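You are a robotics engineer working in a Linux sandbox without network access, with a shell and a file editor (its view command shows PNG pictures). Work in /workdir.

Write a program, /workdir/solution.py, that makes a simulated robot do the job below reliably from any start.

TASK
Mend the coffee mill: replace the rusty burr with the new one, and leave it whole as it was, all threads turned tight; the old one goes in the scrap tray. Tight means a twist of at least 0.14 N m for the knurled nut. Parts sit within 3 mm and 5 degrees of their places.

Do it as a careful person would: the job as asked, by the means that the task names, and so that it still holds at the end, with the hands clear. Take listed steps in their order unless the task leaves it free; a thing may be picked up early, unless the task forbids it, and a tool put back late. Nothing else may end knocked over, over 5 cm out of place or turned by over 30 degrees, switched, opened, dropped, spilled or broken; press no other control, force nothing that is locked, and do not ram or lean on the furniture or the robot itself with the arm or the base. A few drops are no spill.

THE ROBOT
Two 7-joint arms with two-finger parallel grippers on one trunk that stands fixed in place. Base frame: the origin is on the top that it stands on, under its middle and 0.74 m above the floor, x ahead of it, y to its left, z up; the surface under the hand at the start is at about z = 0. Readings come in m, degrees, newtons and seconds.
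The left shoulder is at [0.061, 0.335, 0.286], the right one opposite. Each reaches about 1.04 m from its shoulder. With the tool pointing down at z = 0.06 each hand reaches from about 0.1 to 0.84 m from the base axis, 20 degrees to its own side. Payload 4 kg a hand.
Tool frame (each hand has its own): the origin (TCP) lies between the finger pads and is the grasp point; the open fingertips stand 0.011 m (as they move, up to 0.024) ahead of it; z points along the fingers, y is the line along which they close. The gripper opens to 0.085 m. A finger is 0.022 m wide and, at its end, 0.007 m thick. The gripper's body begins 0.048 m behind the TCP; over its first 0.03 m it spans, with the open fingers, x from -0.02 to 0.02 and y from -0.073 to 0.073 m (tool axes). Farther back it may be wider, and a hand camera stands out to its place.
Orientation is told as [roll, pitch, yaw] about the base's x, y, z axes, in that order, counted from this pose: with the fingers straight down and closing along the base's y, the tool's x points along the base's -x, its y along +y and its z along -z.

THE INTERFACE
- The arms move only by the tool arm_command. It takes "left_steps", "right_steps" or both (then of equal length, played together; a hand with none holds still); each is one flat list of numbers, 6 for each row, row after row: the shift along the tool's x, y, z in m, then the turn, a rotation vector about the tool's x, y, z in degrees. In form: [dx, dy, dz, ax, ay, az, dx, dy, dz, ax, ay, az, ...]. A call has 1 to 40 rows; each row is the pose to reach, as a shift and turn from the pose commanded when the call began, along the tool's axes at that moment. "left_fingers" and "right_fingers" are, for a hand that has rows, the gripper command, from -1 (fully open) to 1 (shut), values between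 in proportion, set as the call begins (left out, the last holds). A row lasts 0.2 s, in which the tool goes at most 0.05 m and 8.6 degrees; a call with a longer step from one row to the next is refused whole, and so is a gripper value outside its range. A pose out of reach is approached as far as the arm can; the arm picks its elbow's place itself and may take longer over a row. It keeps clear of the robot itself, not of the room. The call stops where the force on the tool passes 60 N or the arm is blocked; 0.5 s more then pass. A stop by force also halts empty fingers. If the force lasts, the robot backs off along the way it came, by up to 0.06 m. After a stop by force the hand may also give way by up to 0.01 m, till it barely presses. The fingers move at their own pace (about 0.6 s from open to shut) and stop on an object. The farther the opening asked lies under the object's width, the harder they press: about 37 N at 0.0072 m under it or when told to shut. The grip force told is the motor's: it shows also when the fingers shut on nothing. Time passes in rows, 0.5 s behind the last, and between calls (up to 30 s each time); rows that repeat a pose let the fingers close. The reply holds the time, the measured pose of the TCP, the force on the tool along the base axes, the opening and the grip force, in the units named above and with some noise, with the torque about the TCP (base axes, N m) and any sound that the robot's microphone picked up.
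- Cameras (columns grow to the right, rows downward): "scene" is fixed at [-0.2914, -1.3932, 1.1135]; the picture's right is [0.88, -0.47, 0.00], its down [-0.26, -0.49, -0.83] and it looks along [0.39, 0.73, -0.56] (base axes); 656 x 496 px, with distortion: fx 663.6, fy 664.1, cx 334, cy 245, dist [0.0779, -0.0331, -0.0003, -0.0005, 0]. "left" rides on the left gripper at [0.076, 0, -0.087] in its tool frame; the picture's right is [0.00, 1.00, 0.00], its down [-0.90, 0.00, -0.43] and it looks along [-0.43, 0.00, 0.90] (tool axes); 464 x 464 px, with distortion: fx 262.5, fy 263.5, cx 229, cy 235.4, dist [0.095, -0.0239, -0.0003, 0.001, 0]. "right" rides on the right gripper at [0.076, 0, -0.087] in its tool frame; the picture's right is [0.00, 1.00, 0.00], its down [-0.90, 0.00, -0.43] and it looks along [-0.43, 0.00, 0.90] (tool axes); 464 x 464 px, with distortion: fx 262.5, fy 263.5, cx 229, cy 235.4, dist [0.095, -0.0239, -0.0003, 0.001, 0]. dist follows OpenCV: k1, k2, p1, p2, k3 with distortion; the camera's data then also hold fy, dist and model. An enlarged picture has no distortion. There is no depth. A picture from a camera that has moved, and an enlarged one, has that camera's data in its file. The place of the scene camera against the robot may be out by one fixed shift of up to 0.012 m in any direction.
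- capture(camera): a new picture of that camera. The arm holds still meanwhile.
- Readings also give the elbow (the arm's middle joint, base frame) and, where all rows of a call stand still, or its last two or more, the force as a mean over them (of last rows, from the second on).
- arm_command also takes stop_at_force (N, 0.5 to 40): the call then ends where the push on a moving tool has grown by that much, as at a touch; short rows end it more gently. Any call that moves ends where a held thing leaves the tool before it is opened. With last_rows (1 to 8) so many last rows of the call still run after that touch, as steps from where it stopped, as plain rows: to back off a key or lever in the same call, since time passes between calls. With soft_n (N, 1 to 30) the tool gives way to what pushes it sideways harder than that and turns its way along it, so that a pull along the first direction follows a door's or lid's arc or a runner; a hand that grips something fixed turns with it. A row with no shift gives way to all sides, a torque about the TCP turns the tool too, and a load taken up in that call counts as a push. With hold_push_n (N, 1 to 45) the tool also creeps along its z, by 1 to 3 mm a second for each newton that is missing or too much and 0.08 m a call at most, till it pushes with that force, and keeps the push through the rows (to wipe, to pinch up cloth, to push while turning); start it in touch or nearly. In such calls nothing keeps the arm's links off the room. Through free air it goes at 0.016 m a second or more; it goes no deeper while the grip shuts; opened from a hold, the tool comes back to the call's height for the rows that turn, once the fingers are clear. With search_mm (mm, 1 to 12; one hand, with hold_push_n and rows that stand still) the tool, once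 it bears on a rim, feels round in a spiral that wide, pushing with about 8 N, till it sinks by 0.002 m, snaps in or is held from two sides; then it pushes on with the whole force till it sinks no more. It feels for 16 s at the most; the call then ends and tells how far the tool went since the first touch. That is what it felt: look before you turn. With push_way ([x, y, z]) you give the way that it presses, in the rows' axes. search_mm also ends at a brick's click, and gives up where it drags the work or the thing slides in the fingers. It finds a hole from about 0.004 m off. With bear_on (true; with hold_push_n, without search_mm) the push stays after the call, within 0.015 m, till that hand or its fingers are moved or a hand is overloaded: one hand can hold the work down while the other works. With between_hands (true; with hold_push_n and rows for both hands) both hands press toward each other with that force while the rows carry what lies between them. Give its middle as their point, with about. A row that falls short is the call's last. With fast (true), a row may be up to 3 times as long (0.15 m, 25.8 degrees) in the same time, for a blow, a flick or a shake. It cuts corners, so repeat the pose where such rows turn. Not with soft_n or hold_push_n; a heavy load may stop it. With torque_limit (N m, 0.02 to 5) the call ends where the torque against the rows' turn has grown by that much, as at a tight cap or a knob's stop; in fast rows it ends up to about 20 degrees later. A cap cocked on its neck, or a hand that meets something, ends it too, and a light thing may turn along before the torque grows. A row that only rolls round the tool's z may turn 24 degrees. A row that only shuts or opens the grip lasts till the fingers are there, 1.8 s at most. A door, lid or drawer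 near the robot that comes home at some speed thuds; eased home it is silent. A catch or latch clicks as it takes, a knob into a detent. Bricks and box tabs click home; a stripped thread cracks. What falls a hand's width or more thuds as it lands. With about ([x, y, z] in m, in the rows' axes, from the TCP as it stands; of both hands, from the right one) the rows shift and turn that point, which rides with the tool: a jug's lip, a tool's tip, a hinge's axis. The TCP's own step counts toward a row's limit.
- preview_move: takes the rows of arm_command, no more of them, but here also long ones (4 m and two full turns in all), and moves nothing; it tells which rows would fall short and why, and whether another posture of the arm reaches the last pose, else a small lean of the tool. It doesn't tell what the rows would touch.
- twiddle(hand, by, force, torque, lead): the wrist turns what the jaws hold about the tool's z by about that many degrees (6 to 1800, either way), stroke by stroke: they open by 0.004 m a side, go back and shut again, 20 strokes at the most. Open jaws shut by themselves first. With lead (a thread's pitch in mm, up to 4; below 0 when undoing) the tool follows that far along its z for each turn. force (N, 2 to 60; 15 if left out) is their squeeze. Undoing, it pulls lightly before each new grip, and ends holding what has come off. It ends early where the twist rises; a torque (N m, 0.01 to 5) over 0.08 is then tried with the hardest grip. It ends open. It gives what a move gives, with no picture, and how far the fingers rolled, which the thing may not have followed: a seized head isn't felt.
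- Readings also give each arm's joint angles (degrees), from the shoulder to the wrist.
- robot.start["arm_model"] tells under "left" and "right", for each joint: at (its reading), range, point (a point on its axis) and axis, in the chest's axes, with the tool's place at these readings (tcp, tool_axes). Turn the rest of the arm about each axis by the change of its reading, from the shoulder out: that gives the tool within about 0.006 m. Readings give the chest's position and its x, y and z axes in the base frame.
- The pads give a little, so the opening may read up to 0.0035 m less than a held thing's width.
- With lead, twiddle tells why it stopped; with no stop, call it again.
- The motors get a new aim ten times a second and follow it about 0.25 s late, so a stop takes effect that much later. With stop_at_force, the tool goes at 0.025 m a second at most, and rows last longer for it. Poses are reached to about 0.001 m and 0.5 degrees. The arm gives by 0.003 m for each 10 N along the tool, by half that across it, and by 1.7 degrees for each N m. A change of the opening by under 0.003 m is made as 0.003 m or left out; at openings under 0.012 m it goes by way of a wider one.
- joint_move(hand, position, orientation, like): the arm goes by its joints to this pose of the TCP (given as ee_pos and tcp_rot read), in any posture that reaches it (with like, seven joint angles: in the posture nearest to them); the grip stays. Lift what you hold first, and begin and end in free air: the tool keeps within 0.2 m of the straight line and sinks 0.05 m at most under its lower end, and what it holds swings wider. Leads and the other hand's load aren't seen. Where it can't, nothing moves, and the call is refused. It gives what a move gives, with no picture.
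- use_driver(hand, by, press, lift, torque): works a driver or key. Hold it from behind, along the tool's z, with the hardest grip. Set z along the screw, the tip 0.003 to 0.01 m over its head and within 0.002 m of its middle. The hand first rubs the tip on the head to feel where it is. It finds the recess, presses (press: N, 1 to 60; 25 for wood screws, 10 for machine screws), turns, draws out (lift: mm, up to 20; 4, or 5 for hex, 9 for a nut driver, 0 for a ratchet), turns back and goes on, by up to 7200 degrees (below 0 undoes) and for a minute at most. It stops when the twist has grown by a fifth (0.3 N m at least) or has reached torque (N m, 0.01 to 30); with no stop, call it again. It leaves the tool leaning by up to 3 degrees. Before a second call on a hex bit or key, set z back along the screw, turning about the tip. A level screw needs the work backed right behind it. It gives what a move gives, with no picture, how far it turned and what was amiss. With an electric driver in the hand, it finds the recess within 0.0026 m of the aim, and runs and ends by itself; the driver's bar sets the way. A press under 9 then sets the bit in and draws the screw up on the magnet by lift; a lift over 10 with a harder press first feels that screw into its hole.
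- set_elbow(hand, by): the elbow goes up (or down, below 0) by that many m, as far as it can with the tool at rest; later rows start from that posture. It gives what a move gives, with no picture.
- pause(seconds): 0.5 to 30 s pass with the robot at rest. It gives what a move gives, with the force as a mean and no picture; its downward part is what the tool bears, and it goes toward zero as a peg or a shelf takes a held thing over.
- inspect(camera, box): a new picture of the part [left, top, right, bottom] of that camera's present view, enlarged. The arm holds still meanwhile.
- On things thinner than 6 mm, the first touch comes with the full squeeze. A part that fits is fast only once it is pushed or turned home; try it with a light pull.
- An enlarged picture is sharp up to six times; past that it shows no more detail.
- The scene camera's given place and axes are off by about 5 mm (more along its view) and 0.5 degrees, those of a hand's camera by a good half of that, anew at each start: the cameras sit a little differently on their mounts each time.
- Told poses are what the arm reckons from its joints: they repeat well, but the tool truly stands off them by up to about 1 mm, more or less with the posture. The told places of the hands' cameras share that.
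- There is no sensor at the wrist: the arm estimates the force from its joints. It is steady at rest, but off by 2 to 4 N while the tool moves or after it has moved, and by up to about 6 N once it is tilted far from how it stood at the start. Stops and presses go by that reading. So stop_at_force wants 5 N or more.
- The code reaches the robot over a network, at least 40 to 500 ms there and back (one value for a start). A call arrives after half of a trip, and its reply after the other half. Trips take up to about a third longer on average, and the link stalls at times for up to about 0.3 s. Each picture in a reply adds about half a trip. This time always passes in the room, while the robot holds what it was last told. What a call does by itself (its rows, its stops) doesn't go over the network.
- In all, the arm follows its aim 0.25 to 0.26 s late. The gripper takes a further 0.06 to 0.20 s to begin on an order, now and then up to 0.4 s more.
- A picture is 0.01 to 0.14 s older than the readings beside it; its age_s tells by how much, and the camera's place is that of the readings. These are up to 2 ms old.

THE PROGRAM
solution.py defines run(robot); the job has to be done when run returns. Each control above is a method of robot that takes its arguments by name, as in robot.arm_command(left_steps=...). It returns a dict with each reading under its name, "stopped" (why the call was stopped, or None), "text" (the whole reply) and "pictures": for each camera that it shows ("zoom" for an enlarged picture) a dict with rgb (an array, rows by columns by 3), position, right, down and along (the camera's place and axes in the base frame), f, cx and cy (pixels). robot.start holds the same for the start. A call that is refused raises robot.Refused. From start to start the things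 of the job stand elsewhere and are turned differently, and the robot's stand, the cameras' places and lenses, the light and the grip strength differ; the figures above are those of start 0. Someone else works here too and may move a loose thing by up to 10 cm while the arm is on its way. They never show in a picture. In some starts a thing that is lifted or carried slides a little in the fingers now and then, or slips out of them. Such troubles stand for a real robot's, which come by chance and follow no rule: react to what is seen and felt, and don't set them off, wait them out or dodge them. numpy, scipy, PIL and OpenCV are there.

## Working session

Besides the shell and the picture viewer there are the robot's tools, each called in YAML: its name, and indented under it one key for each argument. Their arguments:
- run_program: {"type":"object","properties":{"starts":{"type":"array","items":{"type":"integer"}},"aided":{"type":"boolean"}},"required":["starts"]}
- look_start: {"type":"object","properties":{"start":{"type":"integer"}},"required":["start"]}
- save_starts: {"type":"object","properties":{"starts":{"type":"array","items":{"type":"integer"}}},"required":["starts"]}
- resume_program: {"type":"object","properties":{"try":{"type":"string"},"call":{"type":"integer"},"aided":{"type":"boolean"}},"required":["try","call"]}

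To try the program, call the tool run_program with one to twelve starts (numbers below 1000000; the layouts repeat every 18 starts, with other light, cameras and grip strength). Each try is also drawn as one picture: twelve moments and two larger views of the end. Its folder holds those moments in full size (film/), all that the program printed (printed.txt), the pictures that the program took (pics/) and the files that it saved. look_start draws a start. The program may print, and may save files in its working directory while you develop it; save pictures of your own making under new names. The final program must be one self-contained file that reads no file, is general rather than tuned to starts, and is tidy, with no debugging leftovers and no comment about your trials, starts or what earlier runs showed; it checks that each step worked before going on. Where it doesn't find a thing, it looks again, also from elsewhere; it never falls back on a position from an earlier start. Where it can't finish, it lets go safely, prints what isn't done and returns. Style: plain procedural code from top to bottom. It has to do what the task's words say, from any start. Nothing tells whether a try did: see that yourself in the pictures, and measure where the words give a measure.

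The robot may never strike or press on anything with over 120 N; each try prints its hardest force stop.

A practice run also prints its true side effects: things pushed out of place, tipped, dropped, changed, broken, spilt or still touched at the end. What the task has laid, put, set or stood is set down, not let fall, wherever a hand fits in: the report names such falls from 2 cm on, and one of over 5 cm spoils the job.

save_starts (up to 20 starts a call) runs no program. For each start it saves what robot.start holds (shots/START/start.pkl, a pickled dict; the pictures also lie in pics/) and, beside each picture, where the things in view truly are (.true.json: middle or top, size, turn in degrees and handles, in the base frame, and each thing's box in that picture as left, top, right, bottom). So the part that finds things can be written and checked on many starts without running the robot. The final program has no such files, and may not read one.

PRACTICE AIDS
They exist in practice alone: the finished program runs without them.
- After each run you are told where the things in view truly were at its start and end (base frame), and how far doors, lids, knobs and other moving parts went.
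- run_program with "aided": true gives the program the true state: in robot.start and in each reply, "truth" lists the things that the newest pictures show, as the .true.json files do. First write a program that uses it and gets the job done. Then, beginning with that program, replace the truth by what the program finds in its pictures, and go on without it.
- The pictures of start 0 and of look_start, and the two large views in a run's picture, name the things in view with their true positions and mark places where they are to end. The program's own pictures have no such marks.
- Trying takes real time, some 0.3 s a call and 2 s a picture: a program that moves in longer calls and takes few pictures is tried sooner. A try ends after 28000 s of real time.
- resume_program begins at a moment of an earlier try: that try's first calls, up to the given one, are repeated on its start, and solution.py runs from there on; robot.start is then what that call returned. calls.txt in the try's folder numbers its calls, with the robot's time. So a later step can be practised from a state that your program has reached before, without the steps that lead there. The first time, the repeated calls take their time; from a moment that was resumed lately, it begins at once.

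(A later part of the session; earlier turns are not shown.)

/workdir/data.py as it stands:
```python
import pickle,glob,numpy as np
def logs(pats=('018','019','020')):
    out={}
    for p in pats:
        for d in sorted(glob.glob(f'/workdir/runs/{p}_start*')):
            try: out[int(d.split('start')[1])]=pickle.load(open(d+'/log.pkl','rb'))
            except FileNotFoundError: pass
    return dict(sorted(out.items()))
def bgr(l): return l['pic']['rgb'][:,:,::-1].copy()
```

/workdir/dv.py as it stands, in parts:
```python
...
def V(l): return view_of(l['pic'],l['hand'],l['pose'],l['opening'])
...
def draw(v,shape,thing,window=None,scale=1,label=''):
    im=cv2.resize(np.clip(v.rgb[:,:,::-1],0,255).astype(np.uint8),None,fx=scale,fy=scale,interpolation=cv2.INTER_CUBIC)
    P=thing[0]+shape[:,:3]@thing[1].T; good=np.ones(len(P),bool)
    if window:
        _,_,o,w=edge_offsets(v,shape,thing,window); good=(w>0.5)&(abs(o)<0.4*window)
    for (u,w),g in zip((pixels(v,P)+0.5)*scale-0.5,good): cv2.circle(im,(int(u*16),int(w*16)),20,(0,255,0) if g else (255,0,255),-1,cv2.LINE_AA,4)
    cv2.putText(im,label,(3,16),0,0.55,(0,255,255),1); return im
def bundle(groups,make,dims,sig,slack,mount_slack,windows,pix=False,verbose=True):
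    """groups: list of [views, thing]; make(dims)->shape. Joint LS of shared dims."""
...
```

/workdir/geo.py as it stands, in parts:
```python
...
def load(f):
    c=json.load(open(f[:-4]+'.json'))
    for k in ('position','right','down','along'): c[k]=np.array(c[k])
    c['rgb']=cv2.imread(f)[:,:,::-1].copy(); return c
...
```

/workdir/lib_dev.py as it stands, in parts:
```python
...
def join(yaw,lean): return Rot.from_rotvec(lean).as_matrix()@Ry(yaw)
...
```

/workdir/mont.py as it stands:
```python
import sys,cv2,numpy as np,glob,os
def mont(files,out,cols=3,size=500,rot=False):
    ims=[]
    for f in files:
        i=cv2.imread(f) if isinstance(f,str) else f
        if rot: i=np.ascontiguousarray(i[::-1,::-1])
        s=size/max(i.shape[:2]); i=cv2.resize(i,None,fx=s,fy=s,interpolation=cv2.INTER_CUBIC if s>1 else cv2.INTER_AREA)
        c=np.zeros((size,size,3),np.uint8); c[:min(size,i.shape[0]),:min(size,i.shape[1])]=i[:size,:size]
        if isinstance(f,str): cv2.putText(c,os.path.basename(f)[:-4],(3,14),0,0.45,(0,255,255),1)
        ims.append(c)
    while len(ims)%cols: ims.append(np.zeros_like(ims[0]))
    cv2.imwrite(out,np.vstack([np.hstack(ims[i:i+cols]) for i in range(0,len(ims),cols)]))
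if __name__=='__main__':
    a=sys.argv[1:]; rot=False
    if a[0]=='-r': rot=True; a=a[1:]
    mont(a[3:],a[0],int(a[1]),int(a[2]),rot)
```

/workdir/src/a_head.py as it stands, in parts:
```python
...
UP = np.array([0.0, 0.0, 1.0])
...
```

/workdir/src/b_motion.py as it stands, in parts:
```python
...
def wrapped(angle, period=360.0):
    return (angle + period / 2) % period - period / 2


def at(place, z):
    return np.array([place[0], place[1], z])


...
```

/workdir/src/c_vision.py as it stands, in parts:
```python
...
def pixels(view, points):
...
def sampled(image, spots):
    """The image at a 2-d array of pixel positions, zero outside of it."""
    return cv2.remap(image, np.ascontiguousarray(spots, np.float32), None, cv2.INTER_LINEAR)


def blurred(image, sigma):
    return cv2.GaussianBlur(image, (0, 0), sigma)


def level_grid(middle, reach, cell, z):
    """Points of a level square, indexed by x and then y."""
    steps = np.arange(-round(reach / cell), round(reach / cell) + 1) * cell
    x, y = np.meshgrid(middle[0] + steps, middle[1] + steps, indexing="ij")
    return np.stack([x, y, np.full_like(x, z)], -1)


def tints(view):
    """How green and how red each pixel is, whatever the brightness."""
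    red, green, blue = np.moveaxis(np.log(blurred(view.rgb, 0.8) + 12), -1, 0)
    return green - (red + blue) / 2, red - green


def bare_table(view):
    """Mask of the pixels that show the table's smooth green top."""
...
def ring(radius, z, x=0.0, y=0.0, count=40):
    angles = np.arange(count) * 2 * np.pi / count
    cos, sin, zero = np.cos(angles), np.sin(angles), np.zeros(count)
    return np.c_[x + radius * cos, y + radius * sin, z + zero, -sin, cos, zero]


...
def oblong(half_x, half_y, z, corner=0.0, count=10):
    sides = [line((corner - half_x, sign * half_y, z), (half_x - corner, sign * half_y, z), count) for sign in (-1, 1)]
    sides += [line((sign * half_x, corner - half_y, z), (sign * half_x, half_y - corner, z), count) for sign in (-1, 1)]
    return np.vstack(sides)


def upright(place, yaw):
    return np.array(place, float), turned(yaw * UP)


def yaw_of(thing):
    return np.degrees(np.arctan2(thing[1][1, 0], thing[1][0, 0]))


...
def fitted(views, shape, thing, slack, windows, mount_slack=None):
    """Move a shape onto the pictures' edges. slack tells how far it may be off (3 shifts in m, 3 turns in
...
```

View /workdir/my/a.png

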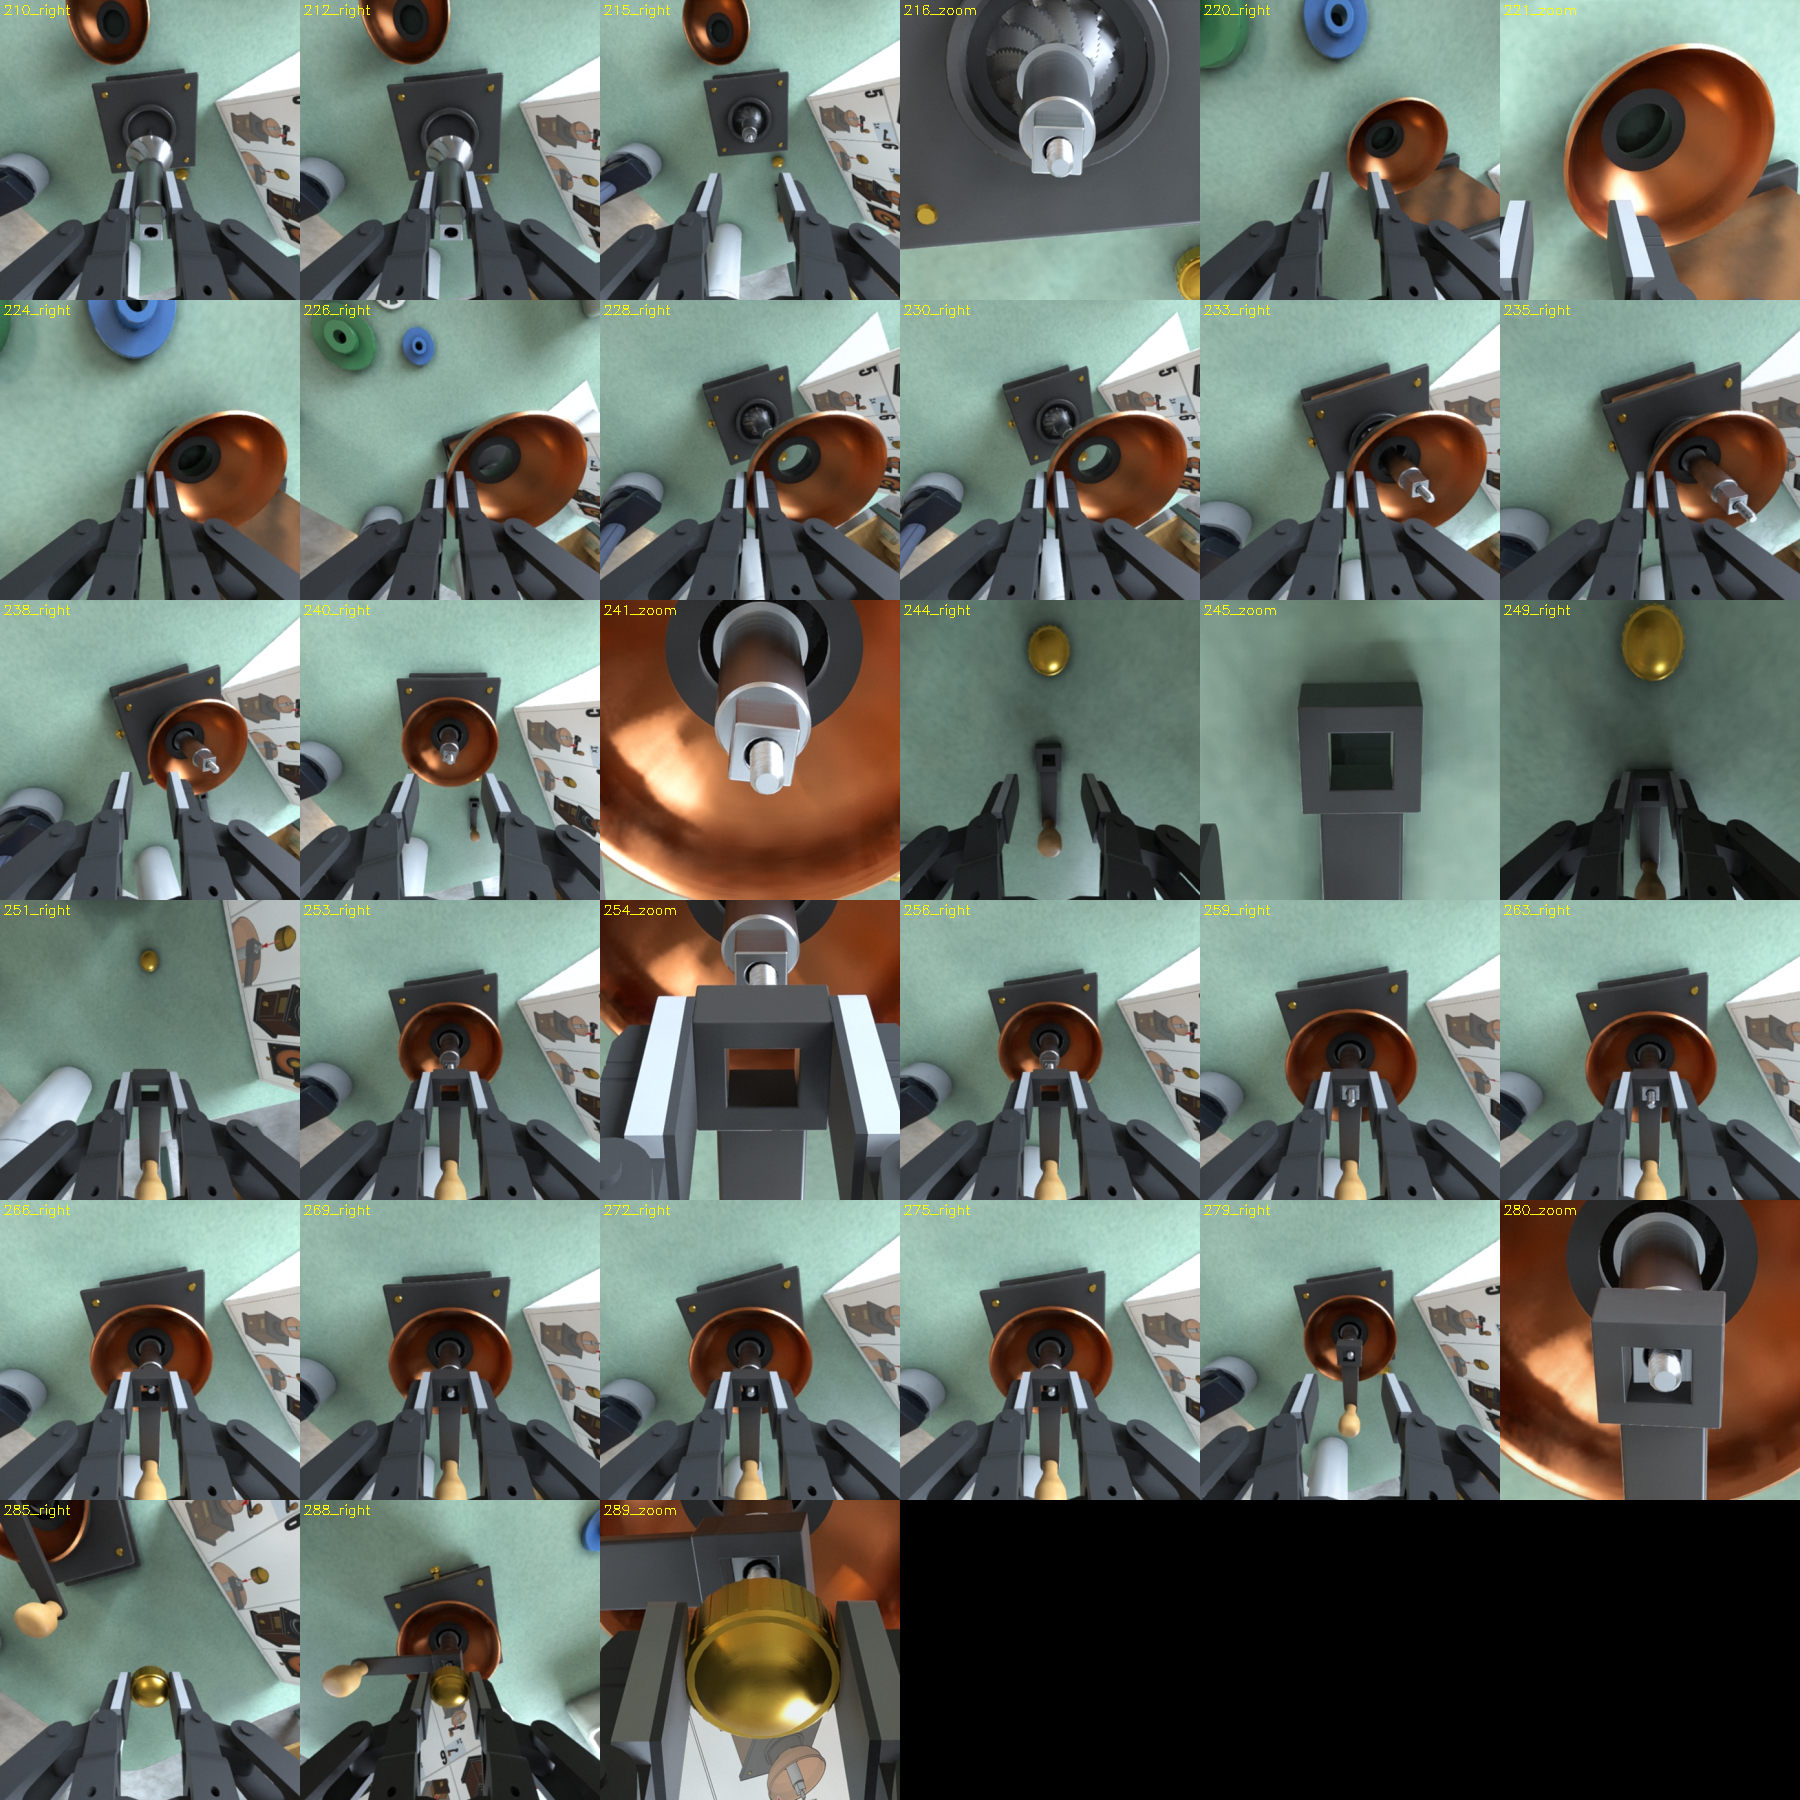

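View /workdir/my/b.png

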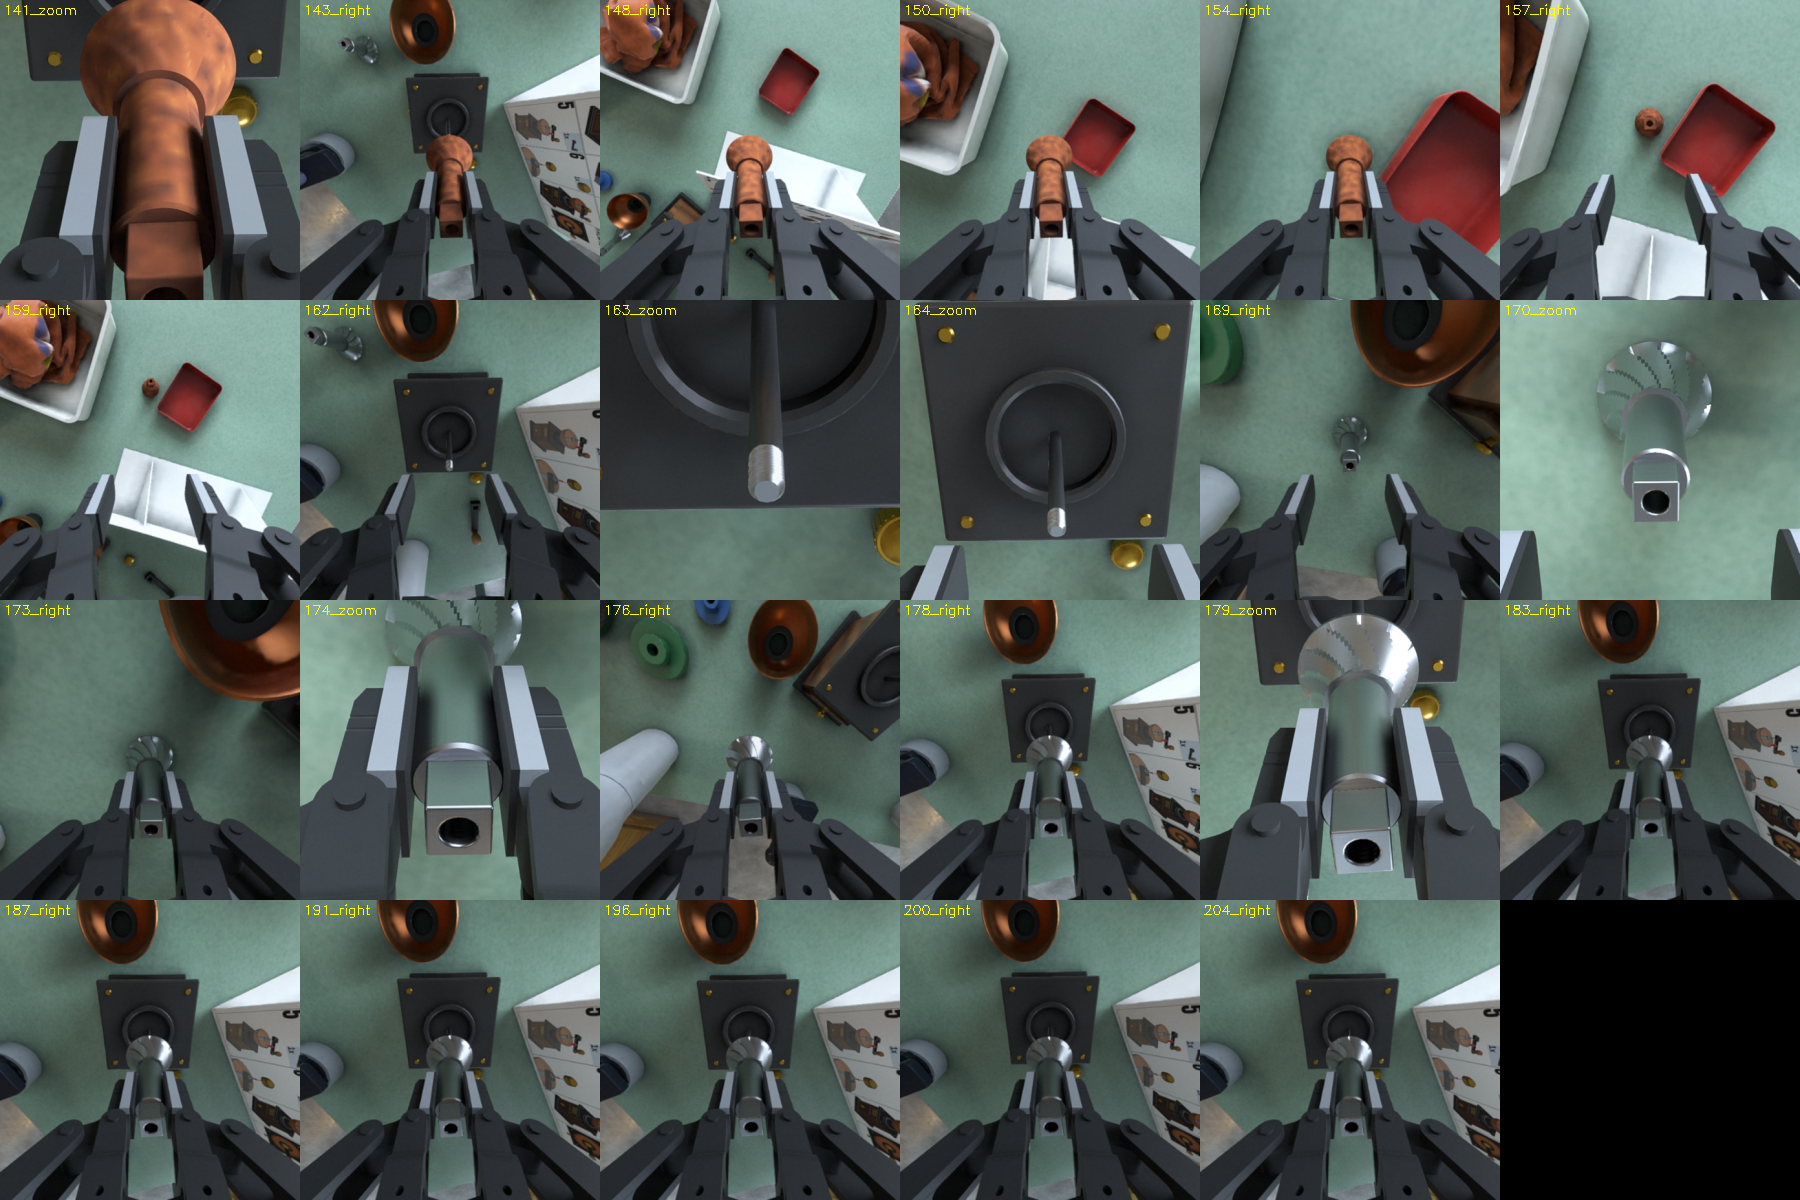

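```bash
cd /workdir && cat > t2.py <<'E'
from dv import *
import time
L=logs()
def hand_mask(view):
    m=np.ones(view.rgb.shape[:2],np.float32); m[:3]=m[:,:3]=m[:,-3:]=0; m[275:]=0; m[270:440,150:310]=1
    return m
MID=np.array([0.35,0,0]); REACH=0.8; CELL=0.005
def seen(view,img,z,off=np.zeros(3)):
    return sampled(img,pixels(view,level_grid(MID,REACH,CELL,z)+off))
def disc(a,r,r0=0):
    n=int(r/CELL)+1; d=np.hypot(*np.mgrid[-n:n+1,-n:n+1])*CELL; k=((d<=r)&(d>=r0)).astype(np.float32); return cv2.filter2D(a,-1,k/k.sum())
res={}
for s in L:
    t0=time.time()
    vs=[V(l) for l in L[s]['log'] if l['tag']=='survey']
    S={k:[] for k in('mill','tray','burr')}
    for v in vs:
        vis=hand_mask(v); bare=bare_table(v); g,r=tints(v)
        R,G,B=np.moveaxis(np.log(blurred(v.rgb,0.8)+12),-1,0)
        red=np.clip((r-0.25)/0.25,0,1)*vis; brass=np.clip((G-B-0.35)/0.3,0,1)*np.clip((0.5-r)/0.15,0,1)*np.clip((r+0.1)/0.1,0,1)*vis
        S['mill'].append(disc(seen(v,red,0.172),0.046,0.02)*disc(seen(v,brass,0.207),0.012))
        S['tray'].append(disc(seen(v,red,0.028),0.05)*disc(seen(v,bare*vis,0.02),0.11,0.085))
        grid_=level_grid(MID,REACH,CELL,0)
        solid=(1-bare)*vis
        axis=np.mean([seen(v,solid,z) for z in (0.01,0.03,0.05,0.07)],0)
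        out=at(grid_[...,:2].transpose(2,0,1),0) if 0 else None
        w=grid_-at(v.position,0); w/=np.linalg.norm(w,axis=-1,keepdims=True)+1e-9; side=np.cross(w,UP)
        around=np.mean([seen(v,bare*vis,z,o) for z,o in ((0.0,0.04*side),(0.0,-0.04*side),(0.04,0.036*side),(0.04,-0.036*side),(0.08,0.028*side),(0.08,-0.028*side),(0.085,0.026*w),(0,-0.04*w))],0)
        S['burr'].append(axis*around**2)
    T=L[s]['T']; out=[]
    for k,p in (('mill',T['coffee mill']['centre']),('tray',T['handmill scrap']['top']),('burr',T['new burr']['centre'])):
        m=np.sort(S[k],0)[-3:].mean(0); m=blurred(m.astype(np.float32),1.0)
        pk=np.argwhere((m==ndimage.maximum_filter(m,15))&(m>0.01)); pk=pk[np.argsort(-m[tuple(pk.T)])][:12]
        P=MID[:2]+(pk-len(m)//2)*CELL; d=np.linalg.norm(P-p[:2],axis=1); i=d.argmin()
        out.append(f"{k} rank {i} err {d[i]*1e3:4.0f} sc {m[tuple(pk[i])]:.2f} other {m[tuple(pk[1 if i==0 else 0])] if len(pk)>1 else 0:.2f}")
    print(s,' | '.join(out),round(time.time()-t0,1))
E
python t2.py
```

```text
0 mill rank 0 err    2 sc 0.53 other 0.04 | tray rank 0 err   11 sc 0.57 other 0.44 | burr rank 0 err    0 sc 0.92 other 0.50 2.4
1 mill rank 0 err    4 sc 0.47 other 0.04 | tray rank 0 err    0 sc 0.56 other 0.43 | burr rank 0 err    6 sc 0.87 other 0.57 2.1
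2 mill rank 0 err   13 sc 0.11 other 0.06 | tray rank 0 err    5 sc 0.58 other 0.36 | burr rank 0 err    3 sc 0.97 other 0.72 1.6
3 mill rank 0 err    4 sc 0.47 other 0.06 | tray rank 0 err   11 sc 0.55 other 0.36 | burr rank 0 err    8 sc 0.87 other 0.58 1.6
4 mill rank 0 err   10 sc 0.24 other 0.06 | tray rank 0 err    0 sc 0.64 other 0.35 | burr rank 0 err    3 sc 0.99 other 0.50 1.5
5 mill rank 0 err    2 sc 0.31 other 0.03 | tray rank 0 err    7 sc 0.61 other 0.49 | burr rank 0 err    9 sc 0.56 other 0.49 1.6
6 mill rank 0 err    2 sc 0.46 other 0.06 | tray rank 0 err    0 sc 0.57 other 0.37 | burr rank 0 err    6 sc 0.92 other 0.57 1.7
7 mill rank 0 err    2 sc 0.35 other 0.02 | tray rank 0 err    8 sc 0.92 other 0.37 | burr rank 0 err    5 sc 0.82 other 0.50 1.6
8 mill rank 0 err    9 sc 0.41 other 0.05 | tray rank 0 err    5 sc 0.71 other 0.54 | burr rank 6 err    8 sc 0.30 other 0.40 1.6
9 mill rank 0 err    4 sc 0.51 other 0.04 | tray rank 0 err    0 sc 0.59 other 0.55 | burr rank 0 err    2 sc 0.58 other 0.40 1.7
10 mill rank 0 err    2 sc 0.34 other 0.04 | tray rank 0 err    7 sc 0.56 other 0.41 | burr rank 0 err    9 sc 0.60 other 0.54 1.8
11 mill rank 0 err    3 sc 0.29 other 0.03 | tray rank 0 err   12 sc 0.82 other 0.30 | burr rank 0 err   10 sc 0.90 other 0.49 1.6
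12 mill rank 0 err    5 sc 0.31 other 0.03 | tray rank 0 err   22 sc 0.25 other 0.14 | burr rank 0 err   17 sc 0.56 other 0.40 1.8
13 mill rank 0 err    3 sc 0.44 other 0.04 | tray rank 0 err    7 sc 0.62 other 0.42 | burr rank 0 err    7 sc 0.83 other 0.52 1.7
14 mill rank 0 err    3 sc 0.32 other 0.03 | tray rank 0 err   11 sc 0.34 other 0.22 | burr rank 0 err    5 sc 0.94 other 0.67 1.9
15 mill rank 0 err    2 sc 0.35 other 0.06 | tray rank 0 err   15 sc 0.55 other 0.38 | burr rank 0 err    4 sc 0.95 other 0.68 1.4
16 mill rank 0 err    6 sc 0.07 other 0.02 | tray rank 0 err    7 sc 0.74 other 0.35 | burr rank 0 err    5 sc 0.93 other 0.55 1.9
17 mill rank 0 err    1 sc 0.40 other 0.05 | tray rank 0 err   11 sc 0.62 other 0.34 | burr rank 0 err    7 sc 0.96 other 0.62 1.8
```

```bash
cd /workdir && cat > t3.py <<'E'
from dv import *
L=logs(); ims=[]
for s in (0,3,5,7,8,11,12,16):
    l=[l for l in L[s]['log'] if l['tag']=='burrnz'][0]; ims.append(bgr(l))
for s in (0,5,12,14):
    l=[l for l in L[s]['log'] if l['tag']=='tray'][0]; ims.append(bgr(l))
mont.mont(ims,'my/a.png',4,464)
E
python t3.py; python mont.py my/b.png 4 464 $(ls runs/009_start0/pics/*zoom.png) runs/009_start0/pics/{088,097,109}_right.png
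```

```text
(no output)
```

View /workdir/my/a.png

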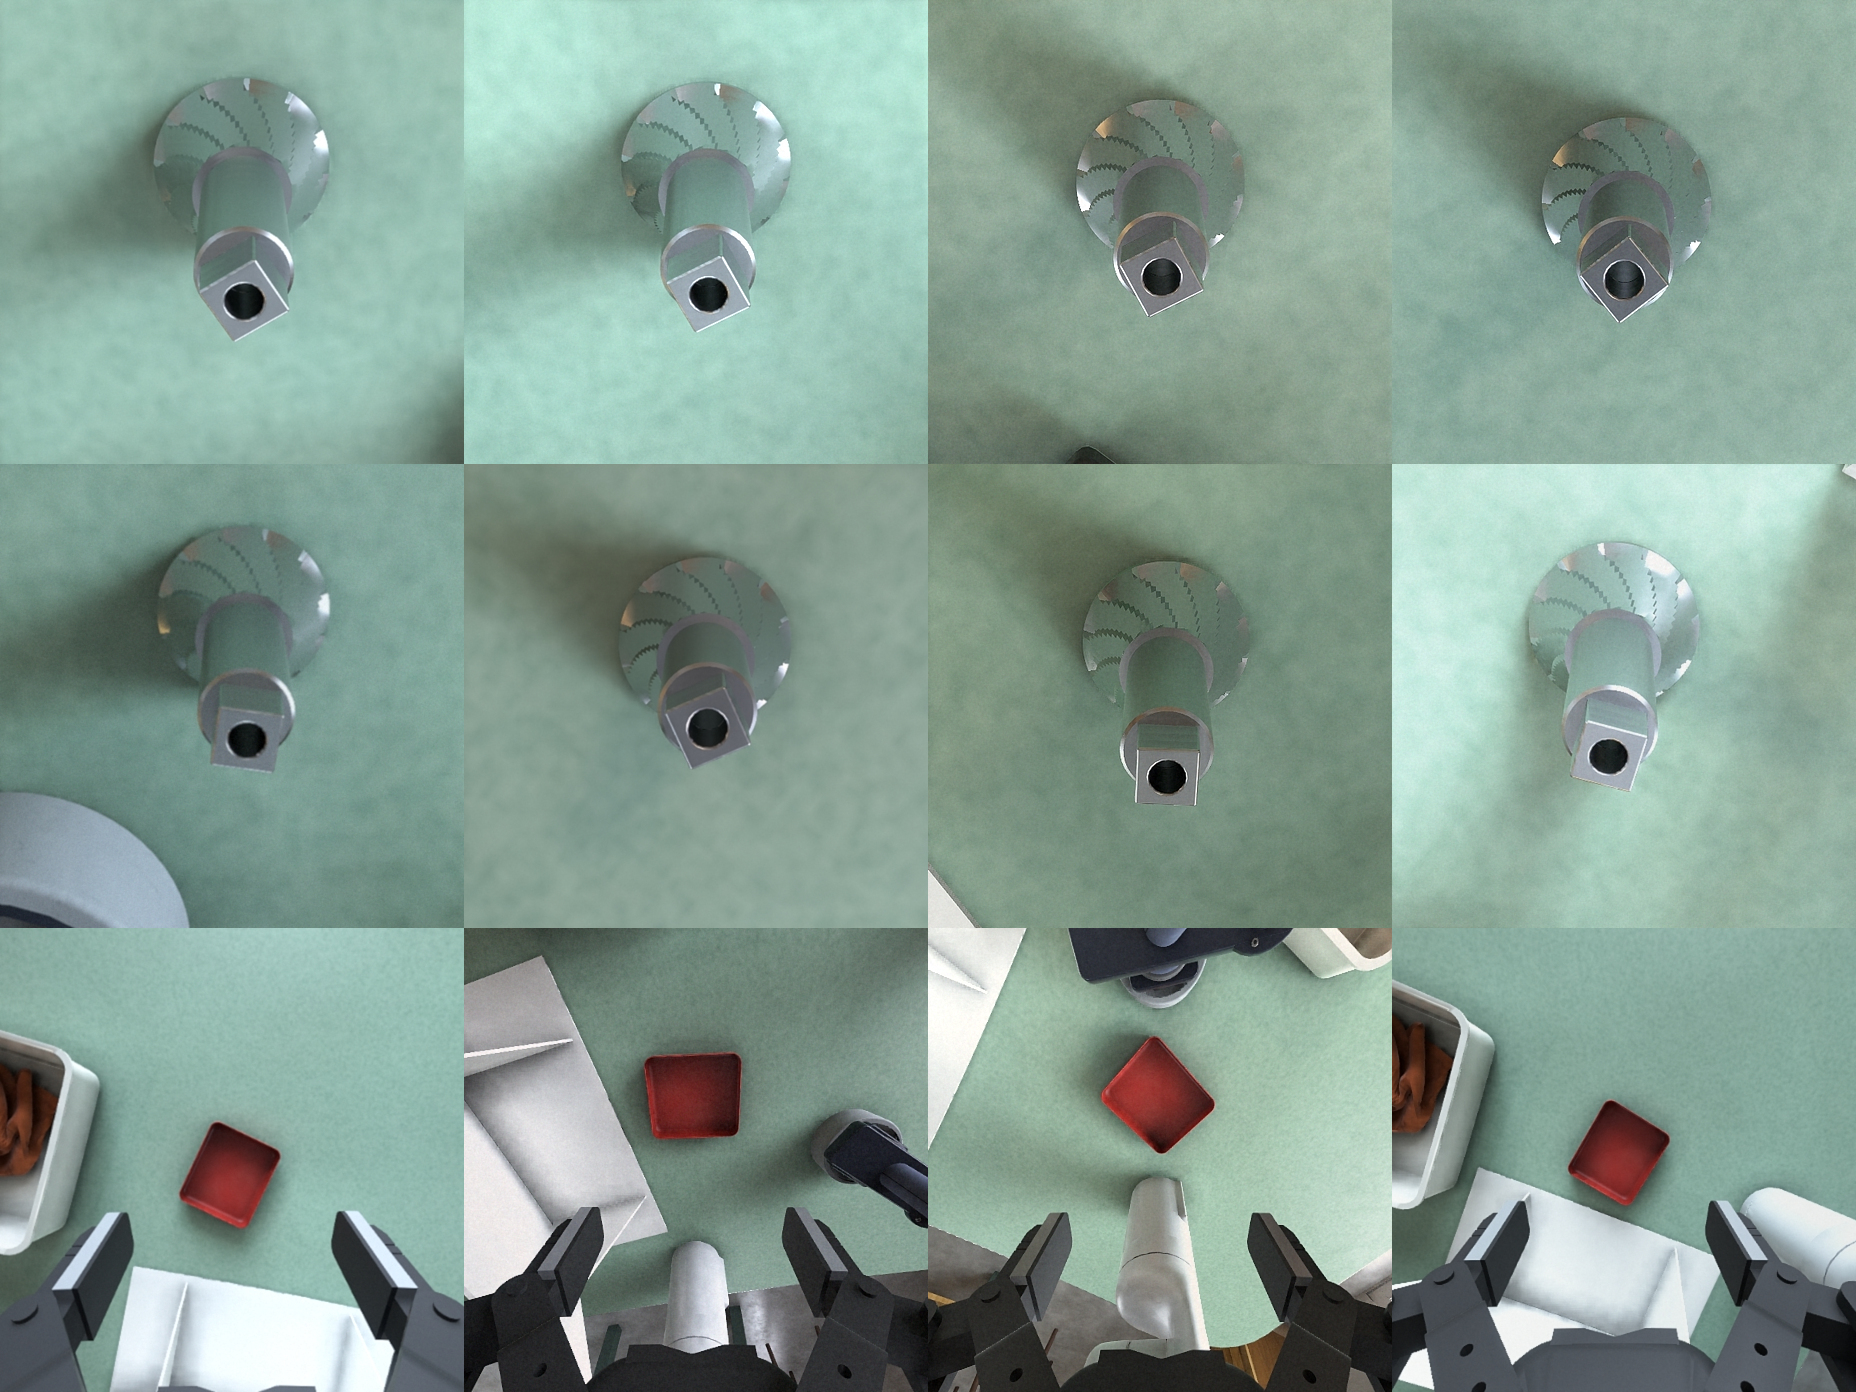

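View /workdir/my/b.png

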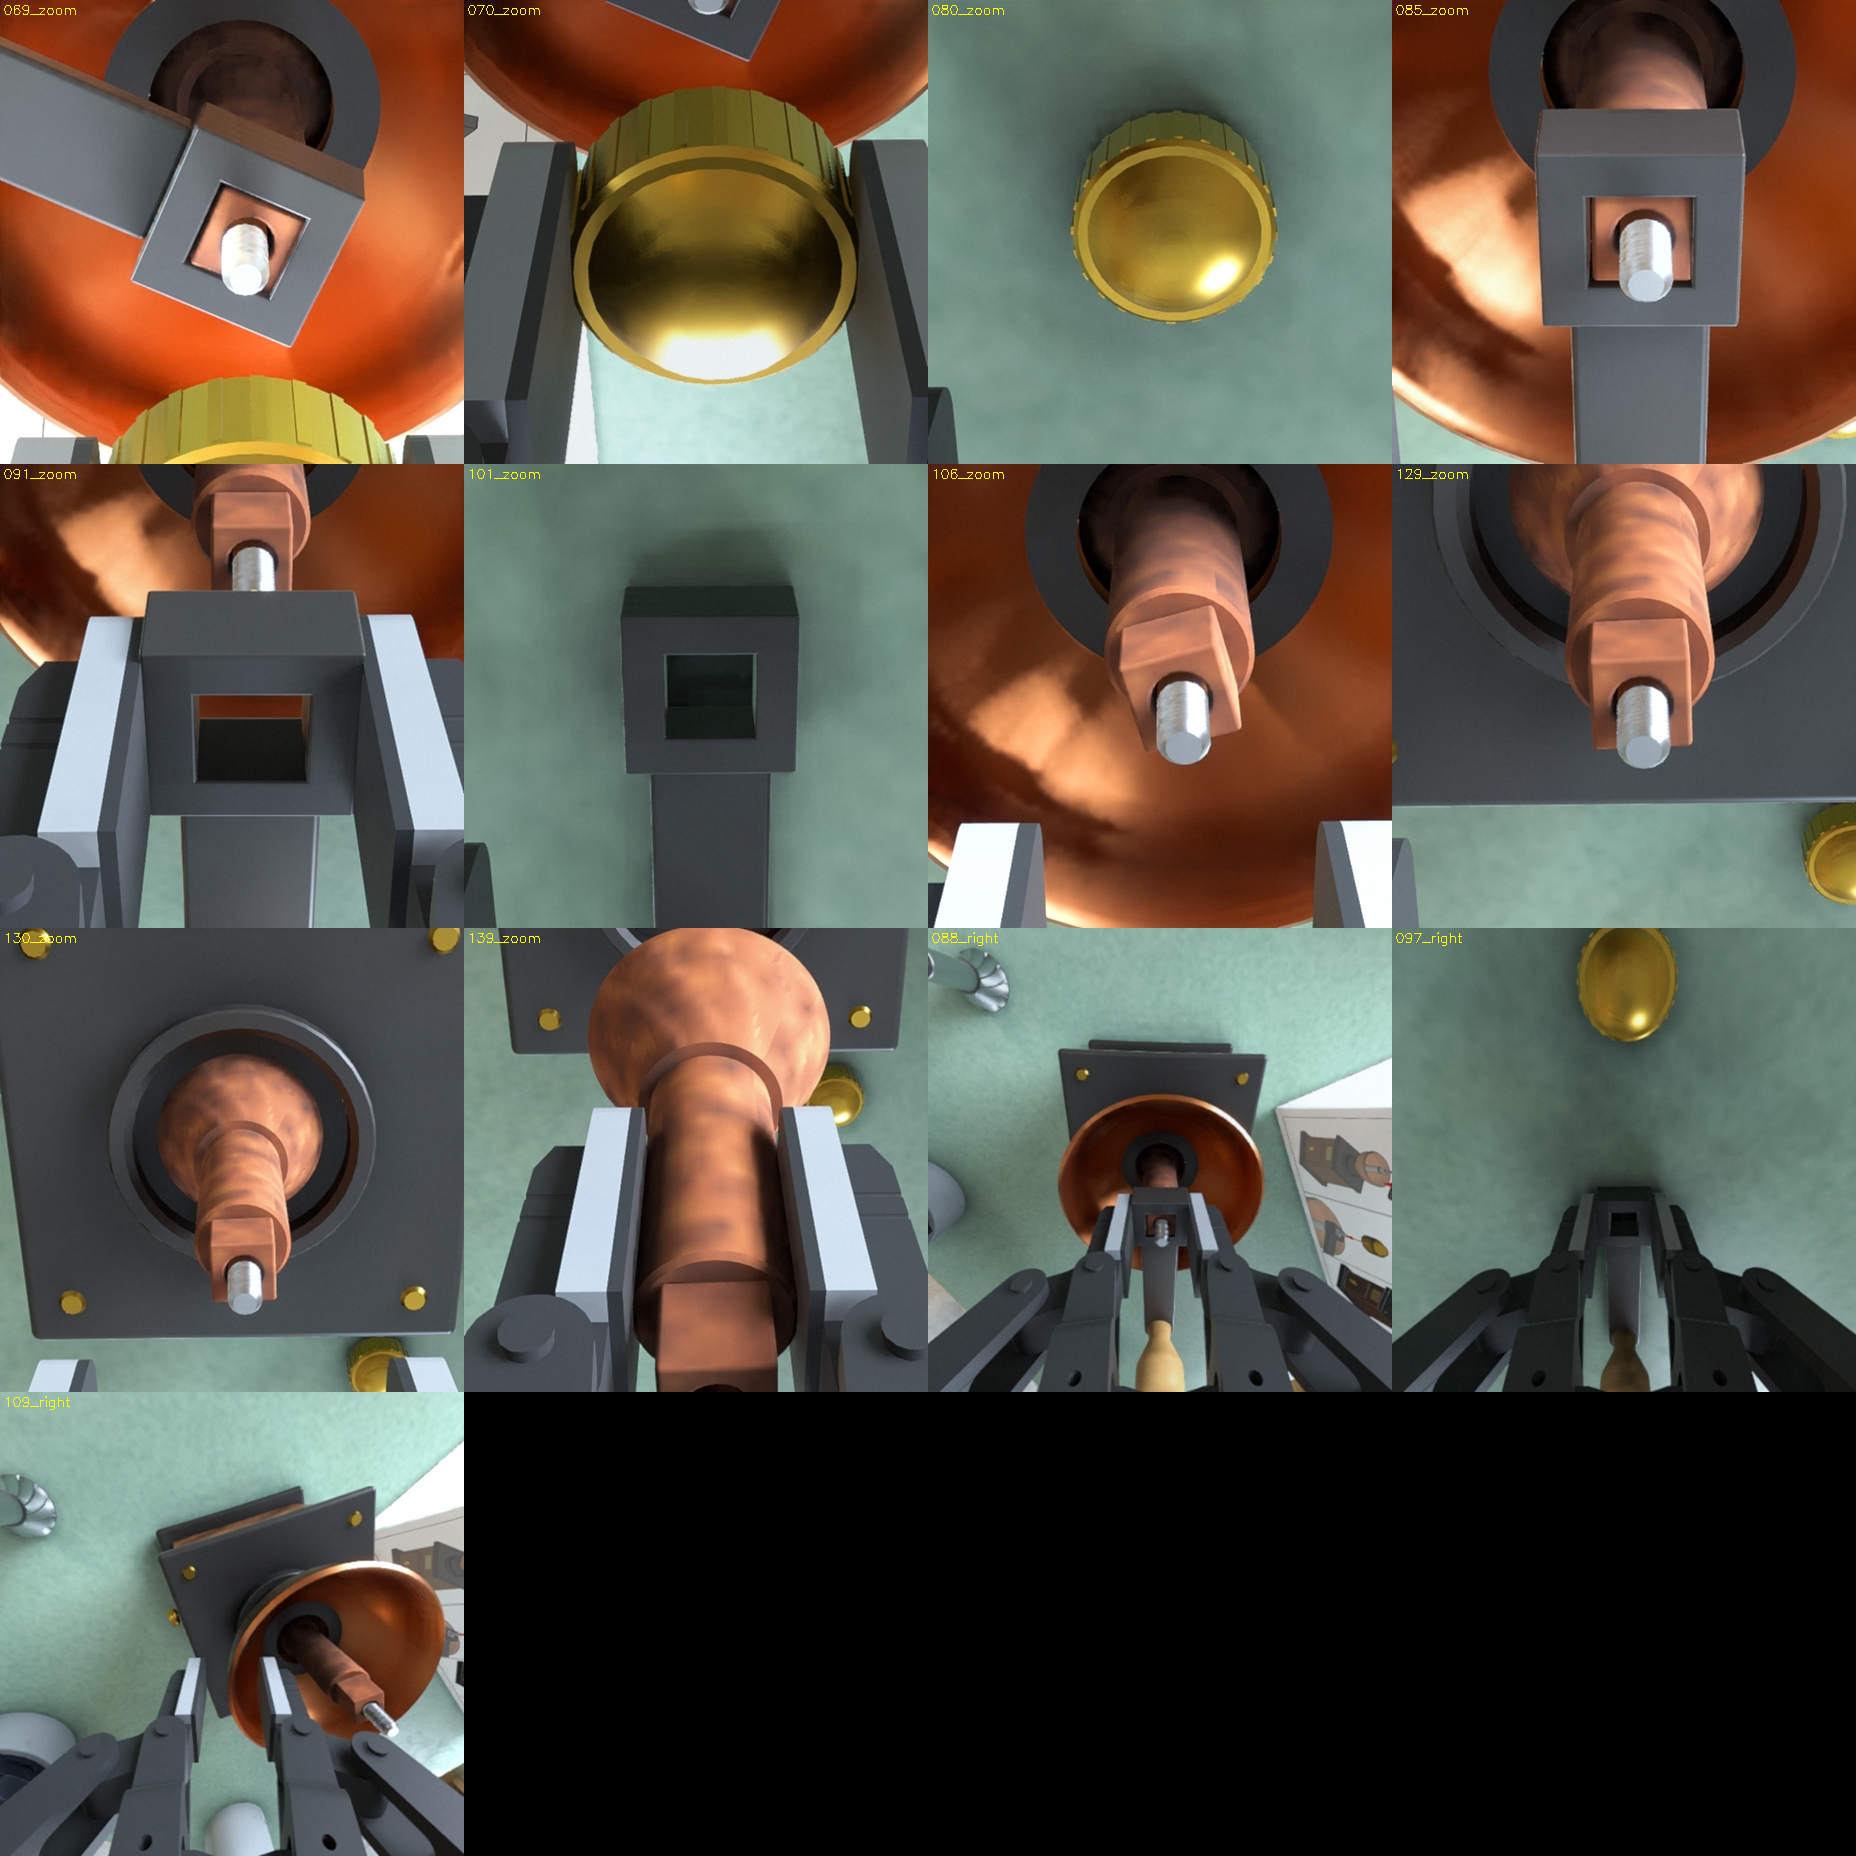

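```bash
cd /workdir && cat > cal.py <<'E'
from dv import *
L=logs()
MILL=np.vstack([oblong(0.0631,0.0631,0.112,0.004,16)]+[ring(0.0029,0.1157,x*0.0496,y*0.0496,8) for x in (-1,1) for y in (-1,1)]+[ring(0.0509,0.174,count=72),ring(0.0488,0.1755,count=36),ring(0.0141,0.207,count=30),ring(0.0237,0.1405,count=30)])
out={}
for s in L:
    T=L[s]['T']['coffee mill']; vs=[V(l) for l in L[s]['log'] if l['tag'] in('mill','millz')]
    for v in vs:
        if v.bend[0]: v.middle=v.middle+[-0.25,-0.23]
    th,q=fitted(vs,MILL,upright(at(T['centre'],0),T['yaw']),[0.02,0.02,1e-4,0.05,0.05,10],[0.006,0.003,0.0015,0.001],[0.003,0.003,0.003,0.4,0.4,0.4])
    out[s]=(vs[0].hand,vs[0].mount,th); print(s,vs[0].hand,round(q,2),np.round(vs[0].mount*[1e3,1e3,1e3,1,1,1],2))
pickle.dump(out,open('my/cal.pkl','wb'))
E
python cal.py
cat > t3.py <<'E'
from dv import *
L=logs(); cal=pickle.load(open('my/cal.pkl','rb')); ims=[]
def make(d):
    return np.vstack([ring(d['b'],d['tz'],count=24),oblong(d['q'],d['q'],d['tz'],0.0005,8),ring(d['s'],d['sz'],count=24),ring(d['c'],d['cz'],count=40),ring(d['m'],d['mz'],count=24)])
dims=dict(b=0.0035,tz=0.082,q=0.0058,s=0.0095,sz=0.069,c=0.0215,cz=0.003,m=0.0115,mz=0.03)
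G=[]
for s in L:
    T=L[s]['T']['new burr']; vs=[V(l) for l in L[s]['log'] if l['tag'] in('burrz','burrnz')]
    for v in vs: v.mount=cal[s][1]
    G.append([vs,upright(at(T['centre'],0),T['yaw'])])
    G[-1][1]=fitted(vs,make(dims)[:56],G[-1][1],[0.02,0.02,1e-5,0.01,0.01,10],[0.003,0.002])[0]
d=bundle(G,make,dims,dict(mz=0.01),[0.02,0.02,1e-5,0.01,0.01,10],None,[0.0015,0.0015,0.001,0.001,0.0007,0.0007])
E=np.array([np.r_[(g[1][0]-at(L[s]['T']['new burr']['centre'],0))*1e3,wrapped(yaw_of(g[1])-L[s]['T']['new burr']['yaw'],90)] for s,g in zip(L,G)]); print(E.mean(0).round(2),E.std(0).round(2))
for g in G[0],G[5],G[11]: ims+=[draw(v,make(d),g[1],0.001,1.4) for v in g[0][1:2]]
mont.mont(ims,'my/fit.png',3,650)
E
python t3.py; cat runs/009_start0/pics/070_zoom.json
```

```text
0 right 0.75 [-1.45 -1.13  9.84 -0.05  0.17  0.09]
1 right 0.7 [2.16 0.79 2.03 0.08 0.06 0.03]
2 right 0.67 [-1.01  0.48 -2.82 -0.32  0.15  0.07]
3 right 0.77 [-2.38  0.52 -0.93  0.22 -0.12 -0.03]
4 right 0.65 [-1.9   0.9  -4.38  0.31 -0.09  0.  ]
5 left 0.74 [ 0.61 -1.46 -2.68 -0.41 -0.13 -0.07]
6 right 0.71 [ 0.42  4.06  2.79  0.12 -0.11 -0.03]
7 left 0.8 [ 0.85 -2.08  2.41 -0.12 -0.01 -0.02]
8 right 0.7 [-1.33  1.73  3.3  -0.44  0.19  0.12]
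9 right 0.76 [-0.39  1.67 -5.45 -0.32  0.11  0.04]
10 right 0.74 [-0.09  1.2  -4.17  0.23 -0.3  -0.14]
11 left 0.71 [-1.96  1.06  5.84  0.02  0.18  0.11]
12 left 0.72 [-0.74 -4.2  -4.63 -0.13 -0.11 -0.05]
13 right 0.72 [-1.34  2.48 -4.48 -0.15  0.17  0.1 ]
14 left 0.77 [ 1.36  1.3  -4.01 -0.07  0.16  0.09]
15 right 0.71 [-2.48 -0.47  0.94  0.21 -0.03 -0.02]
16 right 0.77 [ 2.25 -0.72  1.73 -0.06  0.07 -0.21]
17 right 0.71 [-0.71  1.77  3.04  0.14 -0.04 -0.02]
0.0015 q 0.748 duv [0. 0.] {'b': 3.48, 'tz': 81.01, 'q': 5.85, 's': 9.41, 'sz': 68.35, 'c': 21.82, 'cz': 1.39, 'm': 11.57, 'mz': 27.99}
0.0015 q 0.788 duv [0. 0.] {'b': 3.48, 'tz': 80.52, 'q': 5.88, 's': 9.39, 'sz': 67.95, 'c': 21.96, 'cz': 0.76, 'm': 11.63, 'mz': 26.38}
0.001 q 0.741 duv [0. 0.] {'b': 3.48, 'tz': 80.38, 'q': 5.9, 's': 9.42, 'sz': 67.78, 'c': 22.0, 'cz': 0.66, 'm': 11.65, 'mz': 25.54}
0.001 q 0.747 duv [0. 0.] {'b': 3.49, 'tz': 80.27, 'q': 5.91, 's': 9.44, 'sz': 67.67, 'c': 22.02, 'cz': 0.57, 'm': 11.65, 'mz': 24.76}
0.0007 q 0.659 duv [0. 0.] {'b': 3.49, 'tz': 80.25, 'q': 5.92, 's': 9.46, 'sz': 67.66, 'c': 22.03, 'cz': 0.61, 'm': 11.64, 'mz': 24.38}
0.0007 q 0.666 duv [0. 0.] {'b': 3.49, 'tz': 80.22, 'q': 5.93, 's': 9.48, 'sz': 67.66, 'c': 22.04, 'cz': 0.59, 'm': 11.63, 'mz': 24.01}
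[ 0.02 -0.46 -0.   -0.14] [0.84 0.77 0.   1.14]
{"position": [0.231, -0.0075, 0.369], "right": [-0.0591, 0.9982, 0.0051], "down": [0.9024, 0.0512, 0.4278], "along": [0.4267, 0.0299, -0.9039], "f": 1221.5, "cx": 236.6, "cy": 0.1, "age_s": 0.049}
```

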